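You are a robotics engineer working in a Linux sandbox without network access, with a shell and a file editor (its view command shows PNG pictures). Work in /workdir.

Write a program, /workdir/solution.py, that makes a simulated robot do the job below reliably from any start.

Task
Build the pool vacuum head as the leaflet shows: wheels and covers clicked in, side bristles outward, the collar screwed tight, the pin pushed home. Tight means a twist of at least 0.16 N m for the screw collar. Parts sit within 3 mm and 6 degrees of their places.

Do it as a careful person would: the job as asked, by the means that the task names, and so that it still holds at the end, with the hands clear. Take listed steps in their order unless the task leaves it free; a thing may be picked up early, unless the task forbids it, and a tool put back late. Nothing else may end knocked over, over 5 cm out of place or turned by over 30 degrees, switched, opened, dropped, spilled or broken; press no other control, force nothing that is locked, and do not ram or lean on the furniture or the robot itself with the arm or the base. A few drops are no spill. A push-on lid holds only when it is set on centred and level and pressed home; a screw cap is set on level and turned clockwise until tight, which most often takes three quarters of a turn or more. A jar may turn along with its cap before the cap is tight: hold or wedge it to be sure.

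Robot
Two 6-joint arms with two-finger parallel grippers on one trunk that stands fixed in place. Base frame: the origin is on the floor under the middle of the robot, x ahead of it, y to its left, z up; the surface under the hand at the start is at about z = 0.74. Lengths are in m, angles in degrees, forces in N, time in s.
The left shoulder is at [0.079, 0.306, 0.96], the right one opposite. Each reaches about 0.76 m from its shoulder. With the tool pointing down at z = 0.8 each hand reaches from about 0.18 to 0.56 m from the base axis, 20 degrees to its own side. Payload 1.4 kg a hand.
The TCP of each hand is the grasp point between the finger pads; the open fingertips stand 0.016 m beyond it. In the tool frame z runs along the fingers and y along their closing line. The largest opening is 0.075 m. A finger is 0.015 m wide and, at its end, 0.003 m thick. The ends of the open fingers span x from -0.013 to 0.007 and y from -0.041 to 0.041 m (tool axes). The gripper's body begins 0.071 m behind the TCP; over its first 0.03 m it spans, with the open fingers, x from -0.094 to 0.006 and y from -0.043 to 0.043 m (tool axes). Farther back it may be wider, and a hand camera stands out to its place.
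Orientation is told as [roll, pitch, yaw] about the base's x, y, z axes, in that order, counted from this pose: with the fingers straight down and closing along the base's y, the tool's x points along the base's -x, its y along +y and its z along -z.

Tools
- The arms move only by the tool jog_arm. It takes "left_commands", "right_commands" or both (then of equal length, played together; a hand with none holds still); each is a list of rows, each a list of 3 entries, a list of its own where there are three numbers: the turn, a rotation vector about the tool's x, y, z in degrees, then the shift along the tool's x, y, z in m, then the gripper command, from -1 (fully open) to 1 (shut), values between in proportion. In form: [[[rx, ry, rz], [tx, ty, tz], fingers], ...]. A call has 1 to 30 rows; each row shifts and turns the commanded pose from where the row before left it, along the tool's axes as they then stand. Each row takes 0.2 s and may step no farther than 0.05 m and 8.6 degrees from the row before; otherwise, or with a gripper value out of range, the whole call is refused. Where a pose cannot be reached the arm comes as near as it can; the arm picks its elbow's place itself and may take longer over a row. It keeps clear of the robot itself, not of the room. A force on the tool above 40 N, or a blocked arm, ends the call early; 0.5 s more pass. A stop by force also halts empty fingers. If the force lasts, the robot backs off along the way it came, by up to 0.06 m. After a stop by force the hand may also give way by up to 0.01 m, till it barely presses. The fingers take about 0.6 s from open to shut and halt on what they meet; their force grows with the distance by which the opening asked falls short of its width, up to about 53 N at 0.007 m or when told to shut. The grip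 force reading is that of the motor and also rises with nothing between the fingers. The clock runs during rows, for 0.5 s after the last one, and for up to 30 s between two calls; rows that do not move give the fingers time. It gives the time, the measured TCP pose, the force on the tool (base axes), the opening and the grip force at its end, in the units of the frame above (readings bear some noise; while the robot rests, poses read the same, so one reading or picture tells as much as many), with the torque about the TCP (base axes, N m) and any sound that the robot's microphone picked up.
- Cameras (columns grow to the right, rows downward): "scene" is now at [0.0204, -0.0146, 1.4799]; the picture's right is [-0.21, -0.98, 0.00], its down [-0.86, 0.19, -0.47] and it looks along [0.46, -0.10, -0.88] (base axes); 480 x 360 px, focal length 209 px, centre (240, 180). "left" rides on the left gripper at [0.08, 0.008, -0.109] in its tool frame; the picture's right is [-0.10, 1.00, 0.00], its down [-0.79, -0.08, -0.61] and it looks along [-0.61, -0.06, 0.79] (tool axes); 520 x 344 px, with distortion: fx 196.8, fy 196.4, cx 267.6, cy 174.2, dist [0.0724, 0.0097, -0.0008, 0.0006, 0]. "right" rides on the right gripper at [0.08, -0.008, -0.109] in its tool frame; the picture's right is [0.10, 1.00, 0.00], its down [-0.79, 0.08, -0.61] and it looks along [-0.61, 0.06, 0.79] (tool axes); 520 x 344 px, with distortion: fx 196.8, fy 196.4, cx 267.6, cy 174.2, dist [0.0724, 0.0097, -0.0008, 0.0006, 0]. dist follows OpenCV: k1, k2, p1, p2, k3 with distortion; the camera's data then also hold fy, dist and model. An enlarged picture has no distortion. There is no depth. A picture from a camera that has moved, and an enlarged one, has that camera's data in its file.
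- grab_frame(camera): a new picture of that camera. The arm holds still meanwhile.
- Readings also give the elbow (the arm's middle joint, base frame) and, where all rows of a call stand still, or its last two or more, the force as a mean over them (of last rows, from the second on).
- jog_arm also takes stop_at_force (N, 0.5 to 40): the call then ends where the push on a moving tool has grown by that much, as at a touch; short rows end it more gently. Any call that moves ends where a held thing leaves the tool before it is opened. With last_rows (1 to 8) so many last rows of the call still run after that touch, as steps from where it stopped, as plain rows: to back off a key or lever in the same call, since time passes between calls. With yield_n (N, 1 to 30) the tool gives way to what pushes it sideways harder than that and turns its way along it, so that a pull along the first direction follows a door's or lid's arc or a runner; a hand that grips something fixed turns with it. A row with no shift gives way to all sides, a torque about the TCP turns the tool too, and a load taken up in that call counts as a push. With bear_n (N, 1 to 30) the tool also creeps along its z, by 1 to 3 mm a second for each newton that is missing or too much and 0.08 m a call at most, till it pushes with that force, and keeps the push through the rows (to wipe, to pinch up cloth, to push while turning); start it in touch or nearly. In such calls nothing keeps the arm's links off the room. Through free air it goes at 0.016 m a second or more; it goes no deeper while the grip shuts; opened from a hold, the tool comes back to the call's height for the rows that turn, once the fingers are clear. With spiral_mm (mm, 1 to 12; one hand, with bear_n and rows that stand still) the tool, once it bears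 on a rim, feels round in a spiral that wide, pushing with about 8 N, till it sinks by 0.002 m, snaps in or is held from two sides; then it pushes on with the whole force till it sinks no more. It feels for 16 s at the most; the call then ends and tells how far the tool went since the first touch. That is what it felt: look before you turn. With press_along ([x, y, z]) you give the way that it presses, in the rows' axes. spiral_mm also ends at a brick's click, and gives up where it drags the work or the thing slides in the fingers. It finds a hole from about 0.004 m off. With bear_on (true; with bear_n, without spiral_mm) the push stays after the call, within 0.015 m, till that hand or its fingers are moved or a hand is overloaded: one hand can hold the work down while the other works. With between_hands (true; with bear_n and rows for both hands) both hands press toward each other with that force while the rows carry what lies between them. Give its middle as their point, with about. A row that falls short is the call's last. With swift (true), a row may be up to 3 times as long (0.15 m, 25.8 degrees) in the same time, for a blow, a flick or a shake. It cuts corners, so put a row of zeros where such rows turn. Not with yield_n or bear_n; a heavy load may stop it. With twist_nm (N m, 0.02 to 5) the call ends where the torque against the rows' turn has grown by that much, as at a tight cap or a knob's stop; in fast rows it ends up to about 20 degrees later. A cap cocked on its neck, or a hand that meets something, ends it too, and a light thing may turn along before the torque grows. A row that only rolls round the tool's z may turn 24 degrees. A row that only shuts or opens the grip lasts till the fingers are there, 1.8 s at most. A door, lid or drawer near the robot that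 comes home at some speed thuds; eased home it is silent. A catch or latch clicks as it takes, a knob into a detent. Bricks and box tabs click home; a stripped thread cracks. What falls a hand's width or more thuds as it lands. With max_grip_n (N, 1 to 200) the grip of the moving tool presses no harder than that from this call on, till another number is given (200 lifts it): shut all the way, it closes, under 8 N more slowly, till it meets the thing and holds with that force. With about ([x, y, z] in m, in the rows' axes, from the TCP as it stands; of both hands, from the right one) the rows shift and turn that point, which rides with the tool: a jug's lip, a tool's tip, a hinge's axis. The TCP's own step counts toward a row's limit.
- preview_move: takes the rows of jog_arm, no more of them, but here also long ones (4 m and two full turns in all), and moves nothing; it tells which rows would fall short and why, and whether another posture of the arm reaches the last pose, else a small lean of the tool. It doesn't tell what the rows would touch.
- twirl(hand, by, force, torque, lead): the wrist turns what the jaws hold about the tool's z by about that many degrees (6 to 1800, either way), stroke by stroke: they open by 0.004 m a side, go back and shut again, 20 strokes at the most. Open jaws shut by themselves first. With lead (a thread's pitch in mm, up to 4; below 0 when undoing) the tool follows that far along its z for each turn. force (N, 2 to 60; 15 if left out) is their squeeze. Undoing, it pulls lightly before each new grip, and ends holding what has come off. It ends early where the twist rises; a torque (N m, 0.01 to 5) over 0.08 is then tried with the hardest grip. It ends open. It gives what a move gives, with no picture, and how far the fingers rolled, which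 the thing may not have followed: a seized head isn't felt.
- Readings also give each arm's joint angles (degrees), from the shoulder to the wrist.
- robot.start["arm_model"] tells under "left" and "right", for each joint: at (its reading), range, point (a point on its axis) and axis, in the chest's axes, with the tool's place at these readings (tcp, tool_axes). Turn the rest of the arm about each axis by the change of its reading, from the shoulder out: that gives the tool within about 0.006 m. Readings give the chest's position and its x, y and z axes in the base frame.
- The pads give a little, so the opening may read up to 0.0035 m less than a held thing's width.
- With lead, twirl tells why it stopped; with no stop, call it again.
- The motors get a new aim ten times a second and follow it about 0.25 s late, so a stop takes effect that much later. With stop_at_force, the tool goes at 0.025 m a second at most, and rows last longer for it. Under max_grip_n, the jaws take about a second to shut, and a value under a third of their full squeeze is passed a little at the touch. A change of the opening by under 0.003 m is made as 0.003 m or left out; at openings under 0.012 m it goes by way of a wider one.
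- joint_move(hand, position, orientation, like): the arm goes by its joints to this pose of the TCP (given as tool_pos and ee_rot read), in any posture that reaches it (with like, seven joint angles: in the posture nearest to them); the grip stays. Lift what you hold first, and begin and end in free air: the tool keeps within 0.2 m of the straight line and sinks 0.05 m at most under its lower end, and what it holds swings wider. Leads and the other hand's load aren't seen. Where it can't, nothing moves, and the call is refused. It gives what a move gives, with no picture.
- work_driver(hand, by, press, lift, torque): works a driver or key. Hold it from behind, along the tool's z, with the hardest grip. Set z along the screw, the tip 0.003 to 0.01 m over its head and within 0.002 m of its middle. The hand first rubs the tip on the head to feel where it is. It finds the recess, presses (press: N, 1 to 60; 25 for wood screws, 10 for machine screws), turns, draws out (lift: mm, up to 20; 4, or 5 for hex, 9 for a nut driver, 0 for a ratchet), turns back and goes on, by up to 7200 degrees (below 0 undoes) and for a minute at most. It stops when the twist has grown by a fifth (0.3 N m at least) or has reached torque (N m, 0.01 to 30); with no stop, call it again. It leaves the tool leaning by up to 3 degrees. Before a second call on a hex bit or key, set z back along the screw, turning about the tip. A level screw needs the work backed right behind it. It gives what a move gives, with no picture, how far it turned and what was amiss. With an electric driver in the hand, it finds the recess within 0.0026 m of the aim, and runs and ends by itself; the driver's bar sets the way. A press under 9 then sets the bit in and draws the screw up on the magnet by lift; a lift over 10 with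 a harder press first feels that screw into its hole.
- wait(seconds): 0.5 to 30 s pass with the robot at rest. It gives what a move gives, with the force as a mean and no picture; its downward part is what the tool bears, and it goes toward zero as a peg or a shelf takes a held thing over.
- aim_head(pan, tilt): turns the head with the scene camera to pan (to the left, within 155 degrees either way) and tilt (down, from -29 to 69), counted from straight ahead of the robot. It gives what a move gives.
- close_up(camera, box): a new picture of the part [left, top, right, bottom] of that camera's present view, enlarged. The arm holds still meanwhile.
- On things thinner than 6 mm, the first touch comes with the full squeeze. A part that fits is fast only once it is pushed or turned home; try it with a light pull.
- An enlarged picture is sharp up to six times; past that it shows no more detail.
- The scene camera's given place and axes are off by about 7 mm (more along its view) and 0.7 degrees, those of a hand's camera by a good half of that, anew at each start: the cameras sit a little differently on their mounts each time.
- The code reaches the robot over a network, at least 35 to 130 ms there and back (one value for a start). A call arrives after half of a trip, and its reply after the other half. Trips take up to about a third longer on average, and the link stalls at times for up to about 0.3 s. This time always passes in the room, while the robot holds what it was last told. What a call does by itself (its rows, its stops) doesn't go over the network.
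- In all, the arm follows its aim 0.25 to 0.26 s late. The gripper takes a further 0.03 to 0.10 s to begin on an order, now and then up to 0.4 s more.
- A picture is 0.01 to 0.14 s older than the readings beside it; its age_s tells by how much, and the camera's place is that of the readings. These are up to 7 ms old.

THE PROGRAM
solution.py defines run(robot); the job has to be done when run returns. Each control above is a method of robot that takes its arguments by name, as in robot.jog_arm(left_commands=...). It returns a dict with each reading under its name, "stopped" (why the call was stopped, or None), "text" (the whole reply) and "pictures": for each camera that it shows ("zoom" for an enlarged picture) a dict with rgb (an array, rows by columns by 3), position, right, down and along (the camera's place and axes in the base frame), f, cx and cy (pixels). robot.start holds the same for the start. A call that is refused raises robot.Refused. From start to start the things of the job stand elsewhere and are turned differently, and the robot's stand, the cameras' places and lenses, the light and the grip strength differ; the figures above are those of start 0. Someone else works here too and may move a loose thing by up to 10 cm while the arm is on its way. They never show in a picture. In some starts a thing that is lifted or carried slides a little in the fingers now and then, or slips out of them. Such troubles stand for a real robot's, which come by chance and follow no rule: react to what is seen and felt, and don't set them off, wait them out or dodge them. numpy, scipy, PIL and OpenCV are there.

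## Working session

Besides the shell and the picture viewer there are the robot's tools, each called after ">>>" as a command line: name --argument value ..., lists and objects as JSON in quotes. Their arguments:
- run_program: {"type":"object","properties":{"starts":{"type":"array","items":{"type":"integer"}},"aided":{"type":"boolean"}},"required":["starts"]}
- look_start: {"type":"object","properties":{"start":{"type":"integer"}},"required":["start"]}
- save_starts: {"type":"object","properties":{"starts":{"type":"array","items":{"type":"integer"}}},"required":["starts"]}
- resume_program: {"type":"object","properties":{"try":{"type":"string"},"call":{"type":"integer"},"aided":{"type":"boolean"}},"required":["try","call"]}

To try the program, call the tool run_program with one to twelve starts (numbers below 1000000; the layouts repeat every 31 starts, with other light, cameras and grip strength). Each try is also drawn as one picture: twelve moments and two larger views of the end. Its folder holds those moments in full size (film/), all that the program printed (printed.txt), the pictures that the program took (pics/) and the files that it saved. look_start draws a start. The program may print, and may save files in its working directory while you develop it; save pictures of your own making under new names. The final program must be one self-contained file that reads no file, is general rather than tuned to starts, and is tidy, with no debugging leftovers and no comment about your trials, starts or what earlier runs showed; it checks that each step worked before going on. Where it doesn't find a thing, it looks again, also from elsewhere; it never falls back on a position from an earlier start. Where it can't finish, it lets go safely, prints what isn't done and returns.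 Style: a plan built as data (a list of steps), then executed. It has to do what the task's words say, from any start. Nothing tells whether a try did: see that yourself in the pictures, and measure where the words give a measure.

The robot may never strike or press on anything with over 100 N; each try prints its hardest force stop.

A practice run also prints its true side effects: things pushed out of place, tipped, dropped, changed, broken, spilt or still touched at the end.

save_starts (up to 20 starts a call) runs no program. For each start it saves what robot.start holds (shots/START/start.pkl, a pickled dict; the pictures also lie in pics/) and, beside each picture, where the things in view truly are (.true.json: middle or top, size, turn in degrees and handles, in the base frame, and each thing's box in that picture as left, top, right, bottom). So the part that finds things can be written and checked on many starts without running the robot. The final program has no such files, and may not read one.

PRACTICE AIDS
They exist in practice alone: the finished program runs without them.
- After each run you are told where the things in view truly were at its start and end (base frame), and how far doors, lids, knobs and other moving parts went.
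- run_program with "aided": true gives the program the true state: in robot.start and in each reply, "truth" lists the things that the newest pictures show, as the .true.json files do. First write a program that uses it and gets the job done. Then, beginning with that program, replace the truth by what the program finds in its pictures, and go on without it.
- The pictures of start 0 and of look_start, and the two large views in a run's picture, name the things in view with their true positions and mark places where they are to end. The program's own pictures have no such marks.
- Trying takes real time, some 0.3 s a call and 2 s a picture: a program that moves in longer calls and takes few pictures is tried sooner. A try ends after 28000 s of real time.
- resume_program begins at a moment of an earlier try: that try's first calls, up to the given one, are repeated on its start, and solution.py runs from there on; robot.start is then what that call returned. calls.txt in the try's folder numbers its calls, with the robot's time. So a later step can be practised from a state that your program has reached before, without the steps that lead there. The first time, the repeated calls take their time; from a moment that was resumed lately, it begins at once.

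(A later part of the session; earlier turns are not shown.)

```bash
cd /workdir && cat src/b_models.py
```

```text
# ---------------------------------------------------------------- the things, in mm

PLATE = 16 * MM
SIGNS = (-1, 1)
CORNERS = [(1, 1), (1, -1), (-1, 1), (-1, -1)]


def oblong(x, y, half_x, half_y, z):
    return [(x + a * half_x, y + b * half_y, z) for a, b in ((-1, -1), (1, -1), (1, 1), (-1, 1))]


def wall(shape, axis, inner, side, span, thick, high, bevel):
    """A wall along an axis, from `inner` outward to that side, with a lead-in on its inner top edge."""
    outer = inner + side * thick
    section = [(inner, 0), (outer, 0), (outer, high), (inner + side * bevel, high), (inner, high - 1.5 * bevel)]
    shape.prism(section if axis == 'x' else [(v, u) for u, v in section], axis, *span)


def plate_shape():
    s = Shape()
    s.loop(oblong(0, 0, 75, 180, 0))
    s.box((-75, 75), (-180, 180), (-5.6, 0), False)
    for a, b in CORNERS:
        s.loop(oblong(36 * a, 134 * b, 21.5, 8.5, 0))
    return s


def deck_shape():
    s = plate_shape()
    s.loop(oblong(0, 0, 75, 180, -5.6))
    for a, b in CORNERS:
        x, slot, frame = 36 * a, 134 * b, 77 * b
        for c in SIGNS:
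            wall(s, 'x', slot + 17.2 * c, c, (x - 8.05, x + 8.05), 4.25, 10.6, 1.6)
            for d in SIGNS:
                wall(s, 'y', x + 3.8 * d, d, (slot + 8.9 * c, slot + 17.4 * c), 4.25, 10.6, 1.6)
            wall(s, 'x', frame + 27.4 * c, c, (x - 18.7, x + 18.7), 3.3, 5, 1.3)
            wall(s, 'y', x + 15.4 * c, c, (frame - 27.4, frame + 27.4), 3.3, 5, 1.3)
    for c in SIGNS:
        s.box((-22, 22), (169 * c - 1.95, 169 * c + 1.95), (0, 17.2))
        s.box((54 + 11.67 * c, 54 + 14.17 * c), (-12.3, 12.3), (0, 15.6))
        s.rim(4.4, 5.9 * c, 'y', (34.2, 54))
    s.box((43.2, 64.8), (-5.9, 5.9), (0, 43.85))
    s.box((48.4, 59.6), (18.7, 22.25), (0, 39.65))
    s.drum(21.85, 0, 16, rims=(0,))
    s.drum(22.1, 16, 29.7, rims=(1,))
    s.drum(21.85, 29.7, 32.6, rims=(1,))
    s.drum(16.45, 32.6, 45.5)
    s.prism(circle(16) * 15.3, 'z', 45.5, 47.1, False)
    s.rim(15.3, 47.1)
    s.rim(13.3, 47.1)
    return s


def wheel_shape():
    s = Shape()
    s.drum(20, -5.85, 5.85, 'y')
    s.prism(circle(16) * 18.8, 'y', -7.06, 7.06, False)
    s.drum(3.5, -17.4, 17.4, 'y')
    for c in SIGNS:
        s.rim(15.9, 7.06 * c, 'y')
        s.rim(18.8, 7.06 * c, 'y')
    return s


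def block_shape(x, y, z):
    s = Shape()
    s.box((-x, x), (-y, y), (-z, z))
    return s


def weight_shape():
    s = block_shape(14.8, 26.8, 8.45)
    for c in SIGNS:
        s.path([(4.8 * c, -10, 8.45), (4.8 * c, 10, 8.45)])
    return s


def brush_shape():
    s = block_shape(28.5, 8.33, 11.84)
    s.box((-25.55, 25.55), (8.33, 21.2), (-8.5, 1.5))
    return s


def ring_shape():
    s = Shape()
    s.drum(21.5, -1.8, 1.8, bore=16.93)
    for c in SIGNS:
        s.rim(16.93, 1.8 * c)
    return s


def swivel_shape():
    s = Shape()
    s.drum(21.3, -29, -27)
    s.drum(19.2, -27, 27, rims=(0,))
    s.prism(circle(16) * 18.3, 'z', 27, 29, False)
    s.rim(18.3, 29)
    s.rim(15.9, 29)
    return s


def collar_shape():
    s = Shape()
    s.drum(27.5, -11.9, 11.9)
    s.rim(19.9, 11.9)
    return s


def fork_shape():
    s = Shape()
    s.drum(14, -8.5, 62)
    s.rim(11.3, 62)
    s.box((-10.8, 10.8), (-12.3, 12.3), (-16.7, -8.5))
    for c in SIGNS:
        s.box((-10.8, 10.8), (6.5 * c, 12.3 * c), (-62, -16.7))
        s.rim(4.35, 12.3 * c, 'y', (-27.7, 0))
    return s


def pin_shape():
    s = block_shape(7.8, 9.7, 7.8)
    s.drum(3.95, 9.7, 38, 'y')
    s.prism(circle(16) * 2.4, 'y', 38, 39.5, False)
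    s.rim(2.4, 39.5, 'y')
    return s


def stand_shape():
    s = Shape()
    s.box((-27, 27), (-27, 27), (0, 3))
    s.box((-30, 30), (-9, 9), (3, 14))
    return s


def tray_shape():
    s = Shape()
    s.box((-135, 135), (-26, 26), (0, 3))
    for x in (-100, -33, 33, 100):
        s.box((x - 19, x + 19), (-11, 11), (3, 9))
    return s


def finger_shape(opening):
    """The fingers in the tool frame: their solids, and their outline as the hand's camera sees it."""
    s = Shape()
    knuckle = [(8.2, 0, -12.3), (8.2, 7.4, -12.3), (-29, 0, -12.3), (-29, 4, -12.3)]
    for c in SIGNS:
        def placed(points):
            return [(x, c * (opening / MM / 2 + thick), z) for x, thick, z in points]
        s.solid(placed([(7, 0, 16), (7.8, 2.6, 15.7), (-3.5, 0, 16), (-3.5, 2.6, 15.7), *knuckle]))
        s.solid(placed([(8.5, 22, -47.6), (8.5, 1, -66), (8.5, 22, -66), (-60, 2, -47), (-60, 12, -66), *knuckle]))
        s.path(placed([(-45.4, 2.1, -30), (-16.1, 0.1, 1.7), (-3.45, 0.1, 15.9), (7, 0.1, 16), (7.8, 2.58, 15.7),
                       (8.2, 7.42, -12.3), (8.5, 22, -47.6)]))
    return s


def hand_shape(opening):
    s = finger_shape(opening)
    s.box((-94, 8), (-47, 47), (-135, -66), False)
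    return s


def spins(axis, degrees):
    return [rot(np.eye(3)['xyz'.index(axis)] * a * DEG) for a in degrees]


def seat(x, y, z, yaw=0):
    return pose(np.array([x, y, z]) * MM, rz(yaw * DEG))


@dataclass
class Pinch:
    """A way to hold a part: the fingertips' place and the tool's axes in the part's frame."""
    tool: np.ndarray
    width: float
    cost: float
    fits: bool


def pinches(at, width, headings, leans=range(-30, 51, 10), cost=0.0, fits=True, frame=np.eye(3)):
    """Holds from above at that point, closing along the y of each heading; `fits` if they serve at the seat."""
    return [Pinch(pose(np.array(at) * MM, frame @ rz(h * DEG) @ ry(-a * DEG) @ DOWN) @ pose(-FINGERTIPS),
                  width * MM, cost, fits) for h in headings for a in leans]


@dataclass(eq=False)
class Kind:
    name: str
    shape: Shape
    tone: str
    period: int                                         # yaw after which it looks the same; 0 if round
    plain: float                                        # the rating at which a picture plainly shows it
    pinches: list = ()
    seats: list = ()                                    # its places in the deck's frame
    gates: tuple = ()                                   # narrows: mm before the seat, and the play to either side
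    nose: float = 0                                     # mm from its origin to what leads through the gates
    pushes: tuple = (6,)                                # N with which it is pushed home, in turn
    clicks: bool = False
    squeeze: float = 50
    same: list = (np.eye(3),)                           # turns that leave it as it is
    either: list = None                                 # those of them that the hand may have at the seat
    rests: list = (np.eye(3),)                          # the ways it can lie
    inward: tuple = (0, 0, -1)
    floor: float = 0.0                                  # the height of what it lies on at first
    short: float = 0                                    # mm before the seat at which it is let go
    weight: float = 0.2
    aim: float = 1.5                                    # mm by which the fingers may miss their place on it
    farther: float = 0                                  # mm by which its rounded edges make it look farther away
    proud: float = 2.5                                  # mm by which it may stand before its seat when let go
    zoom: float = 2.2

    def top(self, T):
        return apply(T, np.vstack(self.shape.corners))[:, 2].max()

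    def bottom(self, T):
        return apply(T, np.vstack(self.shape.corners))[:, 2].min()

    def lying(self, R, x, y, floor=None):
        floor = self.floor if floor is None else floor
        return pose((x, y, TABLE + floor - (np.vstack(self.shape.corners) @ R[2]).min()), R)

    def settled(self, T):
        """The pose T, tilted to the nearest of the ways to lie."""
        up = T[2, :3]
        rests = [S @ R[2] for R in self.rests for S in self.same]
        return turned(T, turn_onto(T[:3, :3] @ max(rests, key=lambda rest: rest @ up), UP))

    def like(self, T, other):
        """Of the poses that look the same as T, the one turned most like the other."""
        twins = HALF if self.period == 180 and len(self.same) == 1 else self.same
        return pose(T[:3, 3], min((T[:3, :3] @ S for S in twins), key=lambda R: angle(R.T @ other[:3, :3])))

    def guesses(self, x, y, step=15):
        return [self.lying(rz(a * DEG) @ R, x, y) for i, R in enumerate(self.rests)
                for a in range(0, 360 if i else max(1, self.period), step)]


FINGERTIPS = np.array([1.5, 0, 11]) * MM
ROUND, HALF = spins('z', range(0, 360, 15)), spins('z', (0, 180))

DECK = Kind('deck', deck_shape(), 'blue', 360, 1.3, floor=PLATE - 5.6 * MM)
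DECK_PLATE = plate_shape()
TRAY = Kind('tray', tray_shape(), 'card', 180, 1.3)
STAND = Kind('stand', stand_shape(), 'card', 180, 1.1)
WHEEL = Kind('wheel', wheel_shape(), 'white', 180, 0.95,
             pinches((0, 0, 15), 14.1, [0]) + pinches((0, 0, 0), 40, [90], range(-90, 91, 10), 1, False),
             [seat(36 * a, 134 * b, 4.3) for a, b in CORNERS], [(26.3, 4, 1.8), (16.5, 4, 1.4), (10, 1.9, 1.4)],
             pushes=(10, 20), clicks=True, same=[S @ H for S in spins('y', range(0, 360, 15)) for H in HALF],
             either=HALF, rests=[np.eye(3), rx(56 * DEG)], farther=-1.2)
WEIGHT = Kind('weight', weight_shape(), 'grey', 180, 1.35,
              pinches((0, 0, 5.5), 29.6, [90]) + pinches((0, 0, 5.5), 53.6, [0], cost=1),
              [seat(36 * a, 77 * b, 8.45) for a, b in CORNERS], [(5, 1.4, 1.4)], 8.45, weight=2.2, same=HALF,
              farther=-1)
COVER = Kind('cover', block_shape(18.4, 30.5, 7.5), 'yellow', 180, 1.5,
             pinches((0, 0, 3.5), 36.8, [90]) + pinches((0, 0, 3.5), 61, [0], cost=1.5),
             [seat(36 * a, 77 * b, 12.5) for a, b in CORNERS], [(11.9, 0.55, 0.55)], 7.5, pushes=(10, 20), clicks=True,
             squeeze=40, same=HALF, farther=1.3)
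BRUSH = Kind('brush', brush_shape(), 'dark', 360, 1.45,
             pinches((0, 0, 4), 57, [90, 270]) + pinches((0, 0, 9.5), 16.7, [0, 180], cost=0.7),
             [seat(0, 169, 11.84), seat(0, -169, 11.84, 180)], [(20, 0.6, 1.2)], 11.84, pushes=(10, 18), farther=-1)
RING = Kind('ring', ring_shape(), 'red', 0, 1.4,
            pinches((0, 0, 3), 43, [0], range(-20, 41, 10)) + pinches((0, 0, 4.8), 43, [0], range(-10, 11, 10), 2),
            [seat(0, 0, 36)], [(12.9, 1.3, 1.3)], 1.8, pushes=(), squeeze=10, same=ROUND, short=2, aim=0.8, proud=4,
            floor=14 * MM)
SWIVEL = Kind('swivel', swivel_shape(), 'white', 0, 0.95, pinches((0, 0, 12), 38.4, [0]),
              [seat(0, 0, 67.8)], [(8.4, 1.3, 1.3)], 29, squeeze=30, same=ROUND)
COLLAR = Kind('collar', collar_shape(), 'dark', 0, 1.45, pinches((0, 0, 3), 55, [0], range(-10, 41, 10)),
              [seat(0, 0, 35.2)], [(73.5, 3, 3), (50, 1.4, 1.4)], pushes=(4,), squeeze=30, same=ROUND, short=8, proud=11)
FORK = Kind('fork', fork_shape(), 'white', 180, 0.85, pinches((0, 0, 30), 28, range(0, 180, 15)),
            [seat(54, 0, 62)], [(44, 4, 0.6), (15.6, 2.5, 4)], 62, same=HALF, zoom=1.7)
PIN = Kind('pin', pin_shape(), 'orange', 360, 1.4,
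           pinches((0, -2, 2), 15.6, [90], range(-50, 51, 10)) + pinches((0, -2, 2), 15.6, [270], range(-50, 51, 10)),
           [seat(54, -21.8, 34.2)], [(30, 1.5, 1.5)], 39.5, pushes=(), inward=(0, 1, 0), short=6, proud=16)
PARTS = [WHEEL, WEIGHT, COVER, BRUSH, RING, SWIVEL, COLLAR, FORK, PIN]
```

```bash
cd /workdir && cat src/d_arm.py
```

```text
# ---------------------------------------------------------------- the arms

JOINTS = [0, 1, 3, 4, 5, 6]
STIFFNESS = np.array([80.0, 80, 80, 10, 10, 10])
MIDDLE = np.array([30, 35, 80, 60, 90, 0]) * DEG
PARKED = np.array([-105, 0, 105, 70, 90, 0]) * DEG
PLAY = 0.18 * DEG                                       # of the turntable, to either side
WIDEST = 75 * MM


class Trouble(Exception):
    """Something did not go as it should; the step may be tried again."""


class Lost(Trouble):
    """A thing is not where it should be, on the table or in the hand."""


class Halted(Trouble):
    """The robot ended a move early."""


class Chain:
    """An arm's joints: a turntable, three hinges in one plane and a wrist whose two axes cross."""

    def __init__(self, model, chest):
        q = np.radians(model['at'])[JOINTS]
        points, axes = np.array(model['point'])[JOINTS] + chest, np.array(model['axis'])[JOINTS]
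        self.limits = np.radians(model['range'])[JOINTS].T
        self.mirror = -np.sign(axes[0, 2])
        self.root = np.array([*points[0, :2], points[1, 2]])
        wrist = points[4] + axes[4] * (axes[4] @ (points[5] - points[4]))
        links = np.diff([self.root, *points[1:4], wrist], axis=0) @ rz(-self.mirror * q[0])[:, ::2]
        self.stub, self.lengths = links[0, 0], np.hypot(*links[1:].T)
        self.bend = np.arctan2(*links[2]) - q[1] - q[2]
        self.tcp = np.array(model['tool_axes']) @ (np.array(model['tcp']) + chest - wrist)

    def spans(self, q, longer=0):
        """The three links as vectors in the arm's plane."""
        a = np.cumsum(q[1:4]) + [0, self.bend, 0]
        return np.array([np.sin(a), 0 * a, np.cos(a)]).T * (self.lengths + longer)[:, None]

    def levers(self, q):
        """How far out from each hinge the hand's weight hangs."""
        out = self.spans(q)[:, 0] * [1, 1, 1.7]
        return np.r_[0, np.cumsum(out[::-1])[::-1], 0, 0]

    def frames(self, q, longer=0):
        A = rz(-self.mirror * q[0])
        points = self.root + np.cumsum([[self.stub, 0, 0], *self.spans(q, longer)], axis=0) @ A.T
        B = A @ ry(q[1:4].sum() - np.pi)
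        return points, A, B, B @ rx(self.mirror * (q[4] - np.pi / 2))

    def fk(self, q, longer=0):
        points, _, _, C = self.frames(q, longer)
        R = C @ rz(self.mirror * q[5]) @ DOWN
        return pose(points[3] + R @ self.tcp, R)

    def jacobian(self, q, at=np.zeros(3)):
        """How the joints shift a point of the tool's frame, and turn the tool."""
        points, A, B, C = self.frames(q)
        axes = np.array([-self.mirror * UP, A[:, 1], A[:, 1], A[:, 1], self.mirror * B[:, 0], self.mirror * C[:, 2]])
        return np.hstack([np.cross(axes, apply(self.fk(q), at) - [self.root, *points, points[3]]), axes]).T

    def ik(self, T):
        """Joint angles for one pose or many; the elbow's is negative where the pose is out of reach."""
        x, y, z = np.moveaxis(T[..., :3, 3] - T[..., :3, :3] @ self.tcp - self.root, -1, 0)
        heading, M = np.arctan2(y, x), np.moveaxis(T[..., :3, :3] @ DOWN, (-1, -2), (1, 0))
        out, across = np.cos(heading) * M[0] + np.sin(heading) * M[1], np.cos(heading) * M[1] - np.sin(heading) * M[0]
        pitch = np.arctan2(out[2], M[2, 2]) + np.pi
        a, b, c = self.lengths
        r, z = np.hypot(x, y) - self.stub - c * np.sin(pitch), z - c * np.cos(pitch)
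        cos = (r * r + z * z - a * a - b * b) / (2 * a * b)
        elbow = np.arccos(np.clip(cos, -1, 1))
        shoulder = np.arctan2(r, z) - np.arctan2(b * np.sin(elbow), a + b * np.cos(elbow))
        return np.stack([-self.mirror * heading, shoulder, elbow - np.maximum(cos - 1, 0) - self.bend,
                         pitch - shoulder - elbow + self.bend,
                         np.pi / 2 - self.mirror * np.arcsin(np.clip(across[2], -1, 1)),
                         self.mirror * np.arctan2(across[0], across[1])], -1)

    def bounds(self):
        low, high = self.limits[0] + 2 * DEG, self.limits[1] - 2 * DEG
        low[2], low[4], high[4] = max(low[2], 15 * DEG - self.bend), max(low[4], 25 * DEG), min(high[4], 155 * DEG)
        return low, high

    def leeway(self, q):
        """How far the tightest joint is from its end."""
        low, high = self.bounds()
        return np.minimum(q - low, high - q).min(-1)


class Calibration:
    """Where the tool truly is for given joint readings, learnt from views of the deck."""
    SPREAD = np.repeat([3 * DEG, 0.02, 0.04, 4 * MM, 10 * MM, 1.5 * DEG, 4 * MM, 1.5 * DEG, 0.08 * DEG],
                       [6, 6, 6, 3, 3, 3, 3, 3, 1])

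    def __init__(self, chain):
        self.chain, self.views = chain, []
        self.use(np.zeros(len(self.SPREAD)))

    def use(self, values):
        self.values, e = values, values * self.SPREAD
        self.zero, self.scale, self.sag = e[:18].reshape(3, 6)
        self.longer = e[18:21]
        self.base = pose(self.chain.root + e[21:24], rot(e[24:27])) @ pose(-self.chain.root)
        self.tool = pose(e[27:30], rot(e[30:33]))
        self.play = (e[33] - PLAY) * np.eye(6)[0]

    def pose(self, q, strain=0):
        q = q + self.zero + self.scale * (q - MIDDLE) + self.play * strain + self.sag * self.chain.levers(q)
        return self.base @ self.chain.fk(q, self.longer) @ self.tool

    def rough_joints(self, T):
        q = self.chain.ik(inv(self.base) @ T @ inv(self.tool))
        return q - self.zero - self.scale * (q - MIDDLE) - self.sag * self.chain.levers(MIDDLE)

    def joints(self, T, strain=0):
        """The readings at which the tool is at T, or as near as the arm gets."""
        wanted = self.rough_joints(T)
        q = np.clip(wanted, *self.chain.bounds())
        for _ in range(4):
            q = np.clip(q + wanted - self.rough_joints(self.pose(q, strain)), *self.chain.bounds())
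        return q

    def learn(self, q, strain, T):
        def misfit(values):
            self.use(values)
            misses = [offset(self.pose(q, strain), T) for q, strain, T in self.views]
            return np.r_[(misses / np.repeat([0.6 * MM, 0.17 * DEG], 3)).ravel(), values]
        self.views.append((q, strain, T))
        self.use(least_squares(misfit, self.values, loss='soft_l1', f_scale=2.5, max_nfev=12, ftol=1e-3).x)


class Friction:
    """How far each joint's command must lead for it to come to rest at a place, learnt from every move."""
    YIELD = np.array([0.75, 0.75, 0.75, 0.36, 0.36, 0.36])
    STICKING = np.array([0.3, 0.9, 0.5, 0.45, 0.45, 0.3]) * DEG

    def __init__(self):
        self.terms = np.array([[0] * 6, [0.45, 1.9, 0.9, 1.3, 1.1, 1.0], [0] * 6, [0, 3, 1.5, 0, 0, 0]]).T * DEG
        self.spread = np.tile(np.diag(np.array([0.6, 0.4, 1.5, 1.5]) * DEG) ** 2, (6, 1, 1))
        self.sticking = np.array([self.STICKING] * 2)

    @staticmethod
    def features(way, levers):
        out = levers - [0, 0.4, 0.25, 0, 0, 0]
        return np.array([np.ones(6), way, out, way * out]).T

    def lead(self, way, levers):
        return (self.terms * self.features(way, levers)).sum(1)

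    def learn(self, way, levers, lead):
        self.spread += np.diag(np.array([0.03, 0.02, 0.02, 0.02]) * DEG) ** 2
        for j, x in enumerate(self.features(way, levers)):
            if way[j]:
                gain = self.spread[j] @ x / (x @ self.spread[j] @ x + (0.1 * DEG) ** 2)
                self.terms[j] += gain * np.clip(lead[j] - self.terms[j] @ x, -1.5 * DEG, 1.5 * DEG)
                self.spread[j] -= np.outer(gain, x @ self.spread[j])

    def kick(self, turns):
        """How far beyond its lead a command must go, for one row, to turn each joint by so much."""
        return np.sign(turns) * np.where(turns > 0, *self.sticking) + turns / self.YIELD

    def learn_kick(self, turns, got):
        short = np.clip(np.sign(turns) * (turns - got) / self.YIELD, -DEG, DEG)
        self.sticking += 0.25 * short * [turns > 0, turns < 0]
        self.sticking = np.clip(self.sticking, self.STICKING - 0.8 * DEG, self.STICKING + 0.8 * DEG)


class Arm:
    def __init__(self, robot, side):
        self.robot, self.side = robot, side
        self.chain = Chain(robot.start['arm_model'][side], np.array(robot.start['chest position']))
        self.calibration, self.friction = Calibration(self.chain), Friction()
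        self.lens = robot.start['pictures'][side]
        self.sounds, self.fingers, self.load = '', -1.0, 0.0
        self.q, self.strain = np.zeros(6), 0.0          # strain: at which side of its play the turntable is
        self.take(robot.start)
        self.aim = self.q
        self.mount = inv(self.chain.fk(self.q)) @ given_pose(self.lens)

    def take(self, reply):
        position, turn, self.opening = (reply[f'{self.side}_{key}'] for key in ('tool_pos', 'ee_rot', 'gripper_width'))
        q = self.chain.ik(pose(position, Rotation.from_euler('xyz', turn, degrees=True).as_matrix() @ DOWN))
        self.q, self.strain, self.reply = q, np.clip(self.strain + (q - self.q)[0] / PLAY, -1, 1), reply
        self.listen(reply)
        dev_reply(self, reply)  # DEV

    def listen(self, reply):
        self.sounds += str(reply.get('heard') or '')
        if reply.get('heard'): note('HEARD', reply['heard'])  # DEV

    @property
    def T(self):
        return self.calibration.pose(self.q, self.strain)

    def picture(self, around=None, zoom=2.2):
        """The camera's whole view, or the part around a point, enlarged."""
        camera, size = self.T @ self.mount, np.array(self.lens['rgb'].shape[1::-1])
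        box, distance = [2, 0, size[0] - 2, size[1]], (camera[2, 3] - TABLE) / max(0.6, -camera[2, 2])
        if around is not None:
            point = apply(inv(camera), around)
            u = point[:2] / max(0.05, point[2])
            u = u * (1 + self.lens['dist'][0] * (u @ u)) * self.lens['f'] + [self.lens['cx'], self.lens['cy']]
            corner = np.clip(u - size / zoom / 2, 0, size - size / zoom)
            box = np.r_[corner, corner + size / zoom]
        reply = self.robot.close_up(camera=self.side, box=[int(v) for v in box])
        self.listen(reply)
        return Picture(reply['pictures']['zoom'], camera, distance)

    def send(self, aims, **options):
        """Commands these joint angles, one a row."""
        rows, A = [], self.chain.fk(self.aim)
        for self.aim in np.clip(aims, self.chain.limits[0] + 0.005, self.chain.limits[1] - 0.005):
            B = self.chain.fk(self.aim)
            turn, shift = rotvec(A[:3, :3].T @ B[:3, :3]), (B - A)[:3, 3] @ A[:3, :3]
            n = int(max(norm(turn) / (8.4 * DEG), norm(shift) / 0.049)) + 1
            rows += [[list(turn / n / DEG), list(shift @ rot(turn * i / n) / n), self.fingers] for i in range(n)]
            A = B
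        for i in range(0, len(rows), 30):
            self.take(self.robot.jog_arm(**{f'{self.side}_commands': rows[i:i + 30]}, **options))
            reason = self.reply['stopped'] or next((key for key in self.reply if 'out of reach' in key), None)
            if reason:
                self.aim = self.q + self.lead(np.zeros(6), self.q)
                self.resume()
                raise Halted(reason)

    def sag(self, q):
        return self.chain.jacobian(q)[2] * self.load / STIFFNESS

    def lead(self, way, q):
        return self.friction.lead(way, self.chain.levers(q)) + self.sag(q)

    def follow(self, path, pace=4 * DEG, moving=None, learn=True, **options):
        """Goes through these joint angles, comes to rest at the last and slackens, so that no joint creeps on.
        Joints that hardly move are left alone."""
        path = np.vstack([self.q, path])
        along = np.r_[0, np.cumsum(abs(np.diff(path, axis=0)).max(1) + 1e-9)]
        left = np.cumsum(np.r_[0, np.minimum(pace, np.array([0.5, 1.2, 2.3]) * DEG), [pace] * int(along[-1] / pace)])
        stops = np.r_[0, along[-1] - left[left < along[-1]][::-1]]
        Q = np.array([np.interp(stops, along, joint) for joint in path.T]).T
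        way, ways = np.zeros(6), []
        for i in range(len(Q) - 1):
            ahead = Q[min(i + 3, len(Q) - 1)] - Q[i]
            way = np.where(abs(ahead) > 0.15 * DEG, np.sign(ahead), np.where(way, way, np.sign(Q[-1] - Q[i])))
            ways.append(way)
        moving = np.ptp(Q, axis=0) > 0.3 * DEG if moving is None else moving
        aims = [Q[0] + self.lead(0.8 * ways[0], Q[0])] + [q + self.lead(way, q) for q, way in zip(Q[1:], ways)]
        slack = np.where(moving, Q[-1], self.q) + self.lead(np.zeros(6), Q[-1])
        self.send([*np.where(moving, aims + aims[-1:] * 2, self.aim), slack], **options)
        way = way * (moving & (way * (self.q - Q[max(0, len(Q) - 5)]) > 0.7 * DEG) & learn)
        dev_move(self, path, way, aims[-1])  # DEV
        self.friction.learn(way, self.chain.levers(self.q), aims[-1] - self.q - self.sag(self.q))

    def line(self, T, pace=3 * DEG, learn=True):
        """Moves the tool straight to T."""
        start = self.T
        step = offset(start, T)
        n = int(max(norm(step[:3]) / 0.015, norm(step[3:]) / (5 * DEG))) + 1
        turns = self.calibration.joints(T, self.strain) - self.q
        moving = abs(turns) > 0.3 * DEG
        strain = np.sign(turns[0]) if moving[0] else self.strain
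        path = [self.calibration.joints(moved(start, step * i / n), strain) for i in range(1, n + 1)]
        self.follow(np.where(moving, path, self.q), pace, moving, learn)

    def corrections(self, T, at, joints):
        """The turns of these joints that bring a point of the tool to its place in T; with the last joint, the
        tool's heading too. Also how fast each joint moves the point."""
        now, rows = self.T, [0, 1, 2, 5][:len(joints)]
        lever = np.array([1, 1, 1, 0.04, 0.04, 0.04])
        J = (self.chain.jacobian(self.q, at) * lever[:, None])[rows]
        miss = (np.r_[apply(T, at) - apply(now, at), offset(now, T)[3:]] * lever)[rows]
        turns = np.zeros(6)
        turns[joints] = np.linalg.lstsq(J[:, joints], miss, rcond=0.02)[0]
        return turns, np.linalg.norm(J, axis=0)

    def nudge(self, turns):
        """Turns joints by small angles. A steady pull would make them jump, so they get a short kick."""
        if turns[:3].any():
            turns = turns * (np.arange(6) < 3)
        far = abs(turns) > np.array([0.3, 1.1, 1.1, 1.1, 1.1, 1.1]) * DEG
        if far.any():
            return self.follow(self.q + turns * far, 1.2 * DEG, far, learn=False)
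        start = self.q
        slack, kick = (start + self.lead(way, start) for way in (np.zeros(6), np.sign(turns)))
        self.send([slack, kick + self.friction.kick(turns), slack, slack])
        self.friction.learn_kick(turns, self.q - start)
        dev_kick(self, turns, start)  # DEV

    def trim(self, T, at, tolerance, joints=(1, 3, 4, 5), later=0):
        """Brings a point of the tool to its place in T, but for some turns that are left for later."""
        for _ in range(12):
            turns, levers = self.corrections(T, at, list(joints))
            off = abs(turns - later) * levers > tolerance
            if not off.any():
                break
            self.nudge((turns - later) * off)
        note('trim', _, (turns - later) * levers * 1e3)  # DEV

    def press(self, force, at, beyond=np.zeros(3), rows=6):
        """Pushes with that force (base axes) at a point of the tool, having gone on by `beyond`."""
        J = self.chain.jacobian(self.q, at)
        goal = self.q + np.linalg.solve(J, np.r_[beyond, 0, 0, 0])
        torque = J[:3].T @ force
        way = np.clip(torque / STIFFNESS / (2 * DEG), -1, 1) * [1, 1, 1, 0, 0, 0]
        self.send([*np.linspace(self.aim, goal + torque / STIFFNESS + self.lead(way, goal), rows + 1)[1:]])

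    def relax(self, rows=3):
        self.send(np.linspace(self.aim, self.q + self.lead(np.zeros(6), self.q), rows + 1)[1:])

    def rise(self, height):
        self.line(shifted(self.T, UP * height), learn=False)

    def prepare(self, width):
        """Has the fingers open that wide during the next move."""
        self.fingers = float(np.clip(1 - 2 * width / WIDEST, -1, 1))

    def open(self, width):
        self.prepare(width)
        self.send([self.aim] * 3)

    def shut(self, squeeze):
        self.fingers = 1.0
        self.send([self.aim] * 5, max_grip_n=squeeze)

    def resume(self):
        """Gives the robot the commanded pose anew, as rows only tell it changes."""
        T = self.chain.fk(self.aim)
        turn = Rotation.from_matrix(T[:3, :3] @ DOWN).as_euler('xyz', degrees=True)
        with suppress(self.robot.Refused):
            self.take(self.robot.joint_move(hand=self.side, position=list(T[:3, 3]), orientation=list(turn),
                                            like=list(np.insert(self.aim / DEG, 2, 0))))
```

```bash
cd /workdir && cat src/g_job.py
```

```text
# ---------------------------------------------------------------- the work

class Worker:
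    """Moves one arm at a time, and knows what it holds."""

    def __init__(self, robot):
        self.robot, self.bench = robot, Bench(robot)
        self.arms = [Arm(robot, 'left'), Arm(robot, 'right')]
        self.arm, self.kind, self.hold, self.clarity = None, None, None, 0.0

    # -- getting about

    def hand(self):
        """The hand and what it holds, as they hide things from its camera."""
        return [(hand_shape(self.arm.opening), self.arm.T)] + ([(self.kind.shape, self.held())] if self.hold else [])

    def held(self):
        return self.arm.T @ inv(self.hold.tool)

    def carry(self, kind, hold=None):
        self.kind, self.hold, self.clarity = kind, hold, 0.0
        self.bench.carried, self.arm.load = kind, kind.weight if kind else 0.0

    def travel(self, goal):
        """Goes up, over all that is in the way, and down to the goal."""
        arm = self.arm
        load = apply(inv(self.hold.tool), cloud(self.kind.shape, 12 * MM)) if self.hold else np.zeros((0, 3))
        start, via, end = way_over(arm, goal, Relief(self.bench.airspace()), load)
        if norm(offset(arm.T, arm.calibration.pose(start))[:3]) > 5 * MM:
            arm.line(arm.calibration.pose(start))
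        arm.follow([via, end], 5 * DEG)
        if norm(offset(arm.calibration.pose(end), goal)[:3]) > 5 * MM:
            arm.line(goal)

    def park(self):
        if self.arm:
            self.travel(self.arm.calibration.pose(PARKED))

    def use(self, arm):
        if arm is not self.arm:
            self.park()
            self.arm = arm
        arm.resume()

    # -- getting ready

    def clear_view(self):
        for arm in self.arms:
            arm.resume()
            raised = arm.calibration.joints(shifted(arm.T, UP * max(0, 1.0 - arm.T[2, 3])))
            arm.follow([raised, np.r_[-60 * DEG, PARKED[1:]], PARKED], 6 * DEG)

    def survey(self):
        self.park()
        self.bench.overview()

    def find_fingers(self):
        """Corrects the camera's place on the hand by the outline of the fingers."""
        arm, fits = self.arm, []
        for width in (0.025, 0.055):
            arm.open(width)
            pic, fingers = arm.picture(apply(arm.T, np.array([0, 0, -5 * MM])), 2.7), finger_shape(arm.opening)
            pic.T, along = arm.mount, arm.mount[:3, 2]
            pic.maps['dark'] = ramp(pic.image.max(2), 84, 43)
            starts = search(fingers, 'dark', [pose(along * d * MM) for d in (-5, 0, 5)], pic, (), 0.012, along)
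            T, quality = max((fit(fingers, T, [pic], belief(4, 0.4), (), (3, 2, 1, 0.5), pose()) for _, T in starts),
                             key=lambda f: f[1])
            dev_fit('fingers', arm.side, quality, T, pic, fingers, ())  # DEV
            if quality > 0.5:
                fits.append(offset(pose(), T))
        arm.open(WIDEST)
        if fits:
            arm.mount = inv(moved(pose(), np.mean(fits, 0))) @ arm.mount
        return bool(fits)

    def calibrate(self, arm):
        """Learns where the tool truly is from views of the deck in many postures."""
        self.use(arm)
        relief, deck = Relief(self.bench.airspace()), self.bench.deck
        side = np.sign(arm.chain.root[1])
        points = [apply(deck, np.array([0, y * side, 0])) for y in (0.11, 0.02, -0.06)]
        fingers_found, tried = False, []
        for _ in range(16):
            close = len(arm.calibration.views) >= 3
            distances = np.array((0.22, 0.27) if close else (0.27, 0.33)) + 0.08 * self.bench.missing(FORK)
            found = [viewpoints(arm, p, distances, relief, 0.03 if close else 0.06) for p in points]
            tools, q = (np.concatenate(x) for x in zip(*found))
            gaps = [np.linalg.norm((q - other) * [1.5, 1.5, 1, 1, 1.5, 0.5], axis=1) for other in tried]
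            best = np.min(gaps, 0).argmax() if tried else reach_cost(arm, tools, [0 * UP]).argmin()
            tried.append(q[best])
            self.travel(tools[best])
            fingers_found = fingers_found or self.find_fingers()
            pics = [arm.picture(), arm.picture(apply(arm.T, np.array([0.01, 0, 0.09])), 1.8)]
            T, quality = self.bench.sight_deck(pics, self.hand(), 0.025 if close else 0.055)
            note('calib', '%.2f' % quality, offset(arm.T, deck @ inv(T) @ arm.T) / np.repeat([MM, DEG], 3))  # DEV
            if fingers_found and quality > 0.38:
                arm.calibration.learn(arm.q, arm.strain, deck @ inv(T) @ arm.T)
            if len(arm.calibration.views) >= 10:
                return
        if len(arm.calibration.views) < 5:
            raise Trouble('the hand camera does not make out the deck')

    # -- looking for parts

    def unseen(self):
        return [kind for kind in PARTS if self.bench.missing(kind) > 0]

    def go_to_view(self, point, distances=(0.28, 0.34)):
        """Brings a hand's camera to where it looks down at that point of the table; False if neither gets there."""
        point, relief, options = np.r_[point[:2], TABLE], Relief(self.bench.airspace()), []
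        for arm in [self.arm] if self.hold else self.arms:
            tools = viewpoints(arm, point, distances, relief)[0]
            costs = 8 * (1 + tools[:, 2, :3] @ SIGHT) + reach_cost(arm, tools, [0 * UP]) / 2 + (arm is not self.arm)
            options += [(cost, arm, tool) for cost, tool in zip(costs, tools) if np.isfinite(cost)]
        if options:
            _, arm, tool = min(options, key=lambda o: o[0])
            self.use(arm)
            self.travel(tool)
        return bool(options)

    def sweep(self):
        """Looks over the table with the hands' cameras till all parts are found, first behind the tall things."""
        bench = self.bench
        eye = np.array(self.robot.start['pictures']['scene']['position'])
        shadows = [t.T[:3, 3] + 0.07 * unit((t.T[:3, 3] - eye) * [1, 1, 0]) for t in bench.loose if t.kind is FORK]
        places = [bench.middle + [x, y, 0] for x, y in (
            (0.17, -0.2), (0.17, -0.42), (-0.08, -0.48), (-0.08, -0.26), (0.17, 0.0),
            (0.17, 0.2), (0.17, 0.42), (-0.08, 0.48), (-0.08, 0.26), (-0.12, 0.0))]
        for point in shadows + places:
            if self.unseen() and self.go_to_view(point):
                bench.survey(self.arm.picture(), self.hand(), 0.17, around=pose(point))
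                note('sweep', point, [k.name for k in self.unseen()])  # DEV

    # -- taking a part

    def take(self, route, thing):
        kind, bench, near = route.kind, self.bench, None
        for _ in range(4):
            cost, arm, hold, tool = route.pick(thing, near)
            if not np.isfinite(cost):
                raise Trouble(f'the {kind.name} is out of reach')
            above = shifted(tool, UP * max(0.04, kind.top(thing.T) + 0.045 - tool[2, 3]))
            if near and arm is near[0] and apart(tool, near[1]) < 0.03 and angle(tool[:3, :3].T @ near[1][:3, :3]) < 0.35:
                break
            self.use(arm)
            arm.prepare(WIDEST)
            self.travel(above)
            self.inspect(thing, True)
            near = arm, tool
        note('take', kind.name, arm.side, '%.1f' % cost, 'at', thing.T[:3, 3] * 1e3, 'w', hold.width, 'q', arm.calibration.joints(tool) / DEG)  # DEV
        grasp = inv(thing.T) @ tool
        arm.prepare(hold.width + 18 * MM)
        arm.line(shifted(tool, UP * (above[2, 3] - tool[2, 3] - 0.02)))
        self.inspect(thing)
        arm.line(thing.T @ grasp)
        self.inspect(thing)
        arm.trim(thing.T @ grasp, FINGERTIPS, kind.aim * MM)
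        arm.shut(kind.squeeze)
        note('grip', arm.opening * 1e3, hold.width * 1e3, arm.reply[arm.side + '_grasp_force'])  # DEV
        if not -4.5 * MM < arm.opening - hold.width < 2.5 * MM:
            arm.open(hold.width + 18 * MM)
            raise Trouble(f'the fingers did not shut on the {kind.name} as they should')
        bench.loose.remove(thing)
        twin = min((thing.T @ pose(R=S) for S in kind.same), key=lambda T: angle((inv(T @ hold.tool) @ tool)[:3, :3]))
        grasp = inv(twin) @ arm.T
        self.carry(kind, replace(hold, tool=grasp @ pose([0, apply(inv(grasp) @ hold.tool, FINGERTIPS)[1], 0])))
        arm.line(shifted(arm.T, UP * 0.025))
        self.sight_held()

    def inspect(self, thing, rough=False):
        if not self.bench.inspect(self.arm, thing, rough):
            self.bench.loose.remove(thing)
            self.bench.mistaken.append((thing.kind, thing.T))
            raise Lost(f'the {thing.kind.name} is not where it was')

    def check_grip(self):
        if self.hold and self.arm.opening < self.hold.width - 6 * MM:
            name = self.kind.name
            self.carry(None)
            raise Lost(f'the {name} has slipped out of the fingers')

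    def sight_held(self, pic=None, others=()):
        """Measures how the part sits in the fingers, and looks farther if it seems to have slid."""
        self.check_grip()
        kind, arm, T = self.kind, self.arm, self.held()
        pic = pic or arm.picture(T[:3, 3], kind.zoom)
        others, info = self.hand()[:1] + list(others), belief((2, 1, 2), (1.5, 4, 1.5), arm.T[:3, :3])
        best = measure(kind.shape, T, [pic], info, others)
        if best[1] < max(0.3, 0.8 * self.clarity):
            tips = arm.T @ pose(FINGERTIPS)
            for turn in (0, -7, 7, -15, 15, -25, 25)[:1 if kind is WHEEL else 7]:
                starts = [tips @ pose([x, 0, z], ry(turn * DEG)) @ inv(tips) @ T
                          for x, z in grid([0, -5, 5], [0, -5, 5, 10]) * MM]
                start = Outline(kind.shape, starts[0], [pic], others).best(starts, info, 2.5, 1)[0]
                found = fit(kind.shape, start, [pic], info, others, (1.5, 0.6))
                best = found if found[1] > best[1] + 0.06 else best
        dev_fit('held', kind.name, best[1], best[0], pic, kind.shape, others)  # DEV
        d = offset(inv(arm.T) @ T, inv(arm.T) @ best[0]) / np.repeat([MM, DEG], 3)  # DEV
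        if abs(d).max() > 1 or not self.clarity or best[1] < 0.8 * self.clarity: note('held', '%.2f' % best[1], d, 'w %.1f' % (arm.opening * 1e3))  # DEV
        self.hold, self.clarity = replace(self.hold, tool=inv(best[0]) @ arm.T), best[1]

    def let_go(self):
        arm, width = self.arm, self.hold.width
        self.carry(None)
        arm.relax()
        arm.open(width + 14 * MM)
        arm.rise(0.04)

    def set_down(self, tool):
        arm, kind = self.arm, self.kind
        part = tool @ inv(self.hold.tool)
        self.travel(shifted(tool, UP * 0.018))
        self.sight_held()
        arm.line(shifted(part @ self.hold.tool, -UP * 2 * MM), learn=False)
        self.bench.loose.append(Thing(kind, kind.settled(self.held())))
        self.let_go()

    def put_down(self):
        route = Route(self.bench, self.arms, self.kind, self.kind.seats[0])
        self.set_down(route.place(self.arm, self.hold, afresh=True)[0])

    def put_aside(self, thing, clear_of):
        route = Route(self.bench, self.arms, thing.kind, thing.kind.seats[0], clear_of)
        self.take(route, thing)
        self.set_down(route.place(self.arm, self.hold, afresh=True)[0])

    def draw_nearer(self, thing):
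        """Draws a part that lies far out over the table with the tips of the shut fingers."""
        arm, tool, pull = best_pull(self.arms, thing, Relief(self.bench.obstacles(thing)))
        note('pull', arm.side, thing.T[:3, 3] * 1e3, tool[:3, 3] * 1e3, pull * 1e3, arm.calibration.joints(tool) / DEG)  # DEV
        self.use(arm)
        arm.prepare(0)
        self.travel(shifted(tool, UP * 0.025))
        arm.line(tool, learn=False)
        try:
            arm.load = -3.0
            arm.line(shifted(tool, pull), 2 * DEG, learn=False)
        finally:
            arm.load = 0.0
        arm.relax()
        arm.rise(0.04)
        self.bench.loose.remove(thing)
        self.survey()
        self.sweep()

    def make_room(self, route, thing):
        """For a part that neither hand gets at: puts aside what is in the way, or else draws the part nearer."""
        bench = self.bench
        if self.go_to_view(thing.T[:3, 3], (0.2, 0.26, 0.32)):
            self.inspect(thing, True)
        if np.isfinite(route.pick(thing)[0]):
            return
        for other in sorted(bench.loose, key=lambda t: apart(t.T, thing.T)):
            if other is not thing and other.kind in PARTS and (other.kind is FORK or apart(other.T, thing.T) < 0.17):
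                bench.loose.remove(other)
                cost = Route(bench, self.arms, route.kind, route.seat).pick(thing)[0]
                bench.loose.append(other)
                if np.isfinite(cost):
                    return self.put_aside(other, thing.T)
        self.draw_nearer(thing)

    # -- at the deck

    def sight_seat(self, reach=0.0):
        """Measures the deck, which may be off by `reach`, and the held part together; gives the enlarged picture."""
        self.check_grip()
        arm, bench = self.arm, self.bench
        close = (self.held()[:3, 3], self.kind.zoom) if self.hold else (apply(arm.T, np.array([0, 0, 0.03])), 1.9)
        pics = [arm.picture(*close)]
        T, quality = (bench.deck, 0) if reach else bench.glimpse_deck(pics[0], self.hand())
        for reach in (max(reach, 6 * MM), 55 * MM):
            if quality < 0.37:
                pics = pics if len(pics) > 1 else [arm.picture(), *pics]
                T, quality = max((T, quality), bench.sight_deck(pics, self.hand(), reach), key=lambda f: f[1])
        d = offset(bench.deck, T) / np.repeat([MM, DEG], 3)  # DEV
        if abs(d).max() > 2.5 or quality < 0.4: note('deck', '%.2f' % quality, d)  # DEV
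        if quality < 0.28:
            raise Lost('the deck is not where it was')
        bench.deck = T
        if self.hold:
            self.sight_held(pics[-1], bench.assembly())
        return pics[-1]

    def reach_on_deck(self, arm, tool, width, above=0.03):
        """Takes the empty hand down to a pose in the deck's frame."""
        self.use(arm)
        arm.prepare(width)
        self.travel(shifted(self.bench.deck @ tool, UP * above))
        self.sight_seat(12 * MM)
        arm.line(shifted(self.bench.deck @ tool, UP * 0.012))
        self.sight_seat()
        arm.trim(shifted(self.bench.deck @ tool, UP * 0.012), FINGERTIPS, 1.5 * MM)
        arm.line(self.bench.deck @ tool)
        self.sight_seat()

    def sight_fitted(self, part):
        """Where a fitted part is in the deck's frame."""
        kind, bench, pic = part.kind, self.bench, self.sight_seat(12 * MM)
        T, others = bench.deck @ part.T, self.hand() + bench.assembly(part)
        info = belief(0.4 + 3 * abs(np.array(kind.inward)), 3, bench.deck[:3, :3])
        starts = [shifted(T, -bench.deck[:3, :3] @ kind.inward * d * MM) for d in np.arange(0, kind.proud, 4)]
        guided = max((measure(kind.shape, start, [pic], info, others) for start in starts), key=lambda f: f[1])
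        free = measure(kind.shape, guided[0], [pic], belief(6, 6), others)
        T, quality = free if free[1] > guided[1] + 0.12 else guided
        dev_fit('seated', kind.name, quality, T, pic, kind.shape, others, bench.deck @ part.T)  # DEV
        note('SEATED', kind.name, '%.2f %.2f' % (guided[1], free[1]), offset(part.T, inv(bench.deck) @ T) / np.repeat([MM, DEG], 3), offset(part.T, inv(bench.deck) @ free[0])[:3] / MM, self.arm.sounds)  # DEV
        if quality < 0.22:
            bench.fitted.remove(part)
            raise Lost(f'the {kind.name} is not in its seat')
        return inv(bench.deck) @ T

    def tamp(self, part):
        """Presses a part home with the fingertips, harder and harder till it clicks."""
        kind, bench, tip = part.kind, self.bench, np.array([7, 0, 16]) * MM
        top = [0, 0, kind.top(part.T) - part.T[2, 3] + 3 * MM]
        holds = [Pinch(pose(top, rz(h * DEG) @ ry(-a * DEG) @ DOWN) @ pose(-tip), 12 * MM, 0, True)
                 for h in (90, 270) for a in (5, 15, 25, 35)]
        arm, (tool,) = best_hold(self.arms, self.arm, [bench.deck @ pose(part.T[:3, 3])], holds, Relief(bench.obstacles()))
        tool = inv(bench.deck) @ tool
        self.reach_on_deck(arm, shifted(tool, UP * 4 * MM), 12 * MM)
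        arm.trim(bench.deck @ shifted(tool, UP * 4 * MM), tip, 1.2 * MM)
        arm.line(bench.deck @ shifted(tool, -UP * 6 * MM), learn=False)
        with suppress(Halted):
            for force in (15, 24, 31, 38, 46)[:5 if kind.clicks else 2]:
                if not self.clicked():
                    arm.press(-UP * force, tip)
                    note('tamp', force, np.array(arm.reply[arm.side + '_wrist_force']), (apply(inv(bench.deck) @ arm.T, tip) - apply(tool, tip)) / MM)  # DEV
        arm.relax()
        arm.rise(0.04)

    def clicked(self):
        return any(arm.sounds.rfind('snap') > arm.sounds.rfind('pop') for arm in self.arms)

    def hush(self):
        for arm in self.arms:
            arm.sounds = ''


class Seating:
    """Brings the held part through its gates into its seat. Lengths are in mm, along the deck's axes.

    One big joint drives the part in, as that keeps its line best; others steer it beforehand. What the camera
    tells is a little off, so it keeps odds on where the opening truly is, and betters them with every try."""
    OFFSETS = np.linspace(-5, 5, 51)

    def __init__(self, worker, seat, tool):
        self.worker, self.arm, self.kind, self.bench = worker, worker.arm, worker.kind, worker.bench
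        self.inward = np.array(self.kind.inward, float)
        self.across = np.eye(3)[self.inward == 0]
        self.seated = pose(seat[:3, 3], (inv(self.bench.deck) @ tool @ inv(worker.hold.tool))[:3, :3])
        self.nose = self.inward @ self.seated[:3, :3] * self.kind.nose * MM
        self.joints = ([1, 3, 4] if self.inward[2] else [0, 1, 3]) + [5] * bool(self.kind.period)
        self.driver, self.farther = np.arange(6) == self.joints[0], self.kind.farther
        radii = np.hypot(*np.meshgrid(self.OFFSETS, self.OFFSETS))
        self.odds = np.exp(-0.5 * (radii / 0.7) ** 2) + 0.03 * np.exp(-0.5 * (radii / 2) ** 2)

    def ray(self):
        return unit((inv(self.worker.hold.tool) - self.arm.mount)[:3, 3]) @ (inv(self.arm.T) @ self.bench.deck)[:3, :3]

    def tip(self):
        return apply(inv(self.worker.hold.tool), self.nose)

    def way(self):
        return self.bench.deck[:3, :3] @ self.inward

    def goal(self, before, aim=(0, 0)):
        away = np.dot(aim, self.across) + self.farther * self.ray() - before * self.inward
        return self.bench.deck @ shifted(self.seated, away * MM) @ self.worker.hold.tool

    def drive(self, distance, q):
        """The driver's turn that takes the nose inward by that distance."""
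        return self.driver * distance * MM / (self.way() @ self.arm.chain.jacobian(q, self.tip())[:3, self.joints[0]])

    def standing(self):
        """How far the nose is before the seat, how far it is off to the sides, and the part's tilt."""
        part = inv(self.bench.deck) @ self.worker.held()
        miss = (apply(part, self.nose) - apply(self.seated, self.nose)) / MM - self.farther * self.ray()
        axis = (part @ inv(self.seated))[:3, :3] @ self.inward
        return -miss @ self.inward, self.across @ miss, norm(np.cross(axis, self.inward))

    def look(self, reach=0.0):
        self.worker.sight_seat(reach)
        note('standing', '%.1f' % self.standing()[0], self.standing()[1], rotvec((inv(self.bench.deck) @ self.worker.held() @ inv(self.seated))[:3, :3]) / DEG)  # DEV

    def next_gate(self):
        before, _, tilt = self.standing()
        return next((gate for gate in self.kind.gates if before + 22 * tilt > gate[0] - 2.2), None)

    def chances(self, play, offsets):
        return ndtr((play - abs(self.OFFSETS - offsets)) / 0.3)

    def best_aim(self, gate):
        A, B = (self.chances(play, self.OFFSETS[:, None]) for play in gate[1:])
        return self.OFFSETS[list(np.unravel_index((A @ self.odds @ B).argmax(), A.shape))]

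    def approach(self):
        """Sights the seat from over the whole assembly."""
        hover = self.goal(self.kind.gates[0][0] + 8)
        bottom = self.kind.bottom(hover @ inv(self.worker.hold.tool))
        self.worker.travel(shifted(hover, UP * max(0.01, self.bench.top() + 0.012 - bottom)))
        self.arm.resume()
        self.look(12 * MM)

    def set_out(self, gate):
        """Goes, with all joints, to where a stroke leads into the gate with the part level."""
        q = self.arm.calibration.joints(self.goal(gate[0]))
        self.arm.line(self.arm.calibration.pose(q - self.drive(8, q)))
        self.look(6 * MM)

    def line_up(self, gate, aim):
        room, leeway = (6.5, 2.5) if gate is self.kind.gates[0] else (4.5, 1.4)
        tolerance = np.where(self.driver, leeway, np.clip(0.35 * min(gate[1:]), 0.22, 0.8)) * MM
        self.arm.trim(self.goal(gate[0], aim), self.tip(), tolerance, self.joints, self.drive(room, self.arm.q))

    def stroke(self, before):
        turns = self.arm.corrections(self.goal(before), self.tip(), self.joints)[0]
        with suppress(Halted):
            self.arm.follow(self.arm.q + turns * self.driver, 0.6 * DEG, self.driver, learn=False)

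    def try_gate(self, gate):
        before, _, tilt = self.standing()
        if before > gate[0] + 14 or tilt > 2.2 * DEG and gate is self.kind.gates[0]:
            self.set_out(gate)
        aim = self.best_aim(gate)
        self.line_up(gate, aim)
        if min(gate[1:]) < 1:
            self.look()
            self.line_up(gate, aim)
        self.stroke(gate[0] - 8)
        self.look()
        if self.next_gate() is gate:
            slope = self.ray() @ self.inward
            self.farther -= 0.7 * np.clip(self.standing()[0] - gate[0], -3, 3) * slope / (slope ** 2 + 0.05)
            for at in (aim, self.standing()[1]):
                self.odds *= 1 - 0.55 * np.outer(*map(self.chances, gate[1:], at))
        note('GATE', gate[0], 'aim', aim, 'BLOCKED farther %.1f' % self.farther if self.next_gate() is gate else 'passed')  # DEV

    def push_home(self):
        kind, arm = self.kind, self.arm
        with suppress(Halted):
            if self.standing()[0] > kind.short + 4:
                arm.line(self.goal(kind.short), 1.5 * DEG, learn=False)
                self.look()  # DEV
            left = max(0, self.standing()[0] - kind.short)
            for force in kind.pushes:
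                if not self.worker.clicked():
                    arm.press(self.way() * force, self.tip(), self.way() * left * MM)
                    note('press', force, np.array(arm.reply[arm.side + '_wrist_force']))  # DEV
                left = 0

    def run(self):
        self.approach()
        self.set_out(self.kind.gates[0])
        for _ in range(14 + 3 * len(self.kind.gates)):
            gate = self.next_gate()
            if gate is None or self.worker.clicked():
                self.push_home()
                self.worker.check_grip()
                self.bench.fitted.append(Thing(self.kind, self.seated))
                return self.worker.let_go()
            self.try_gate(gate)
        raise Trouble(f'the {self.kind.name} does not go in')


SEATINGS = {}
```

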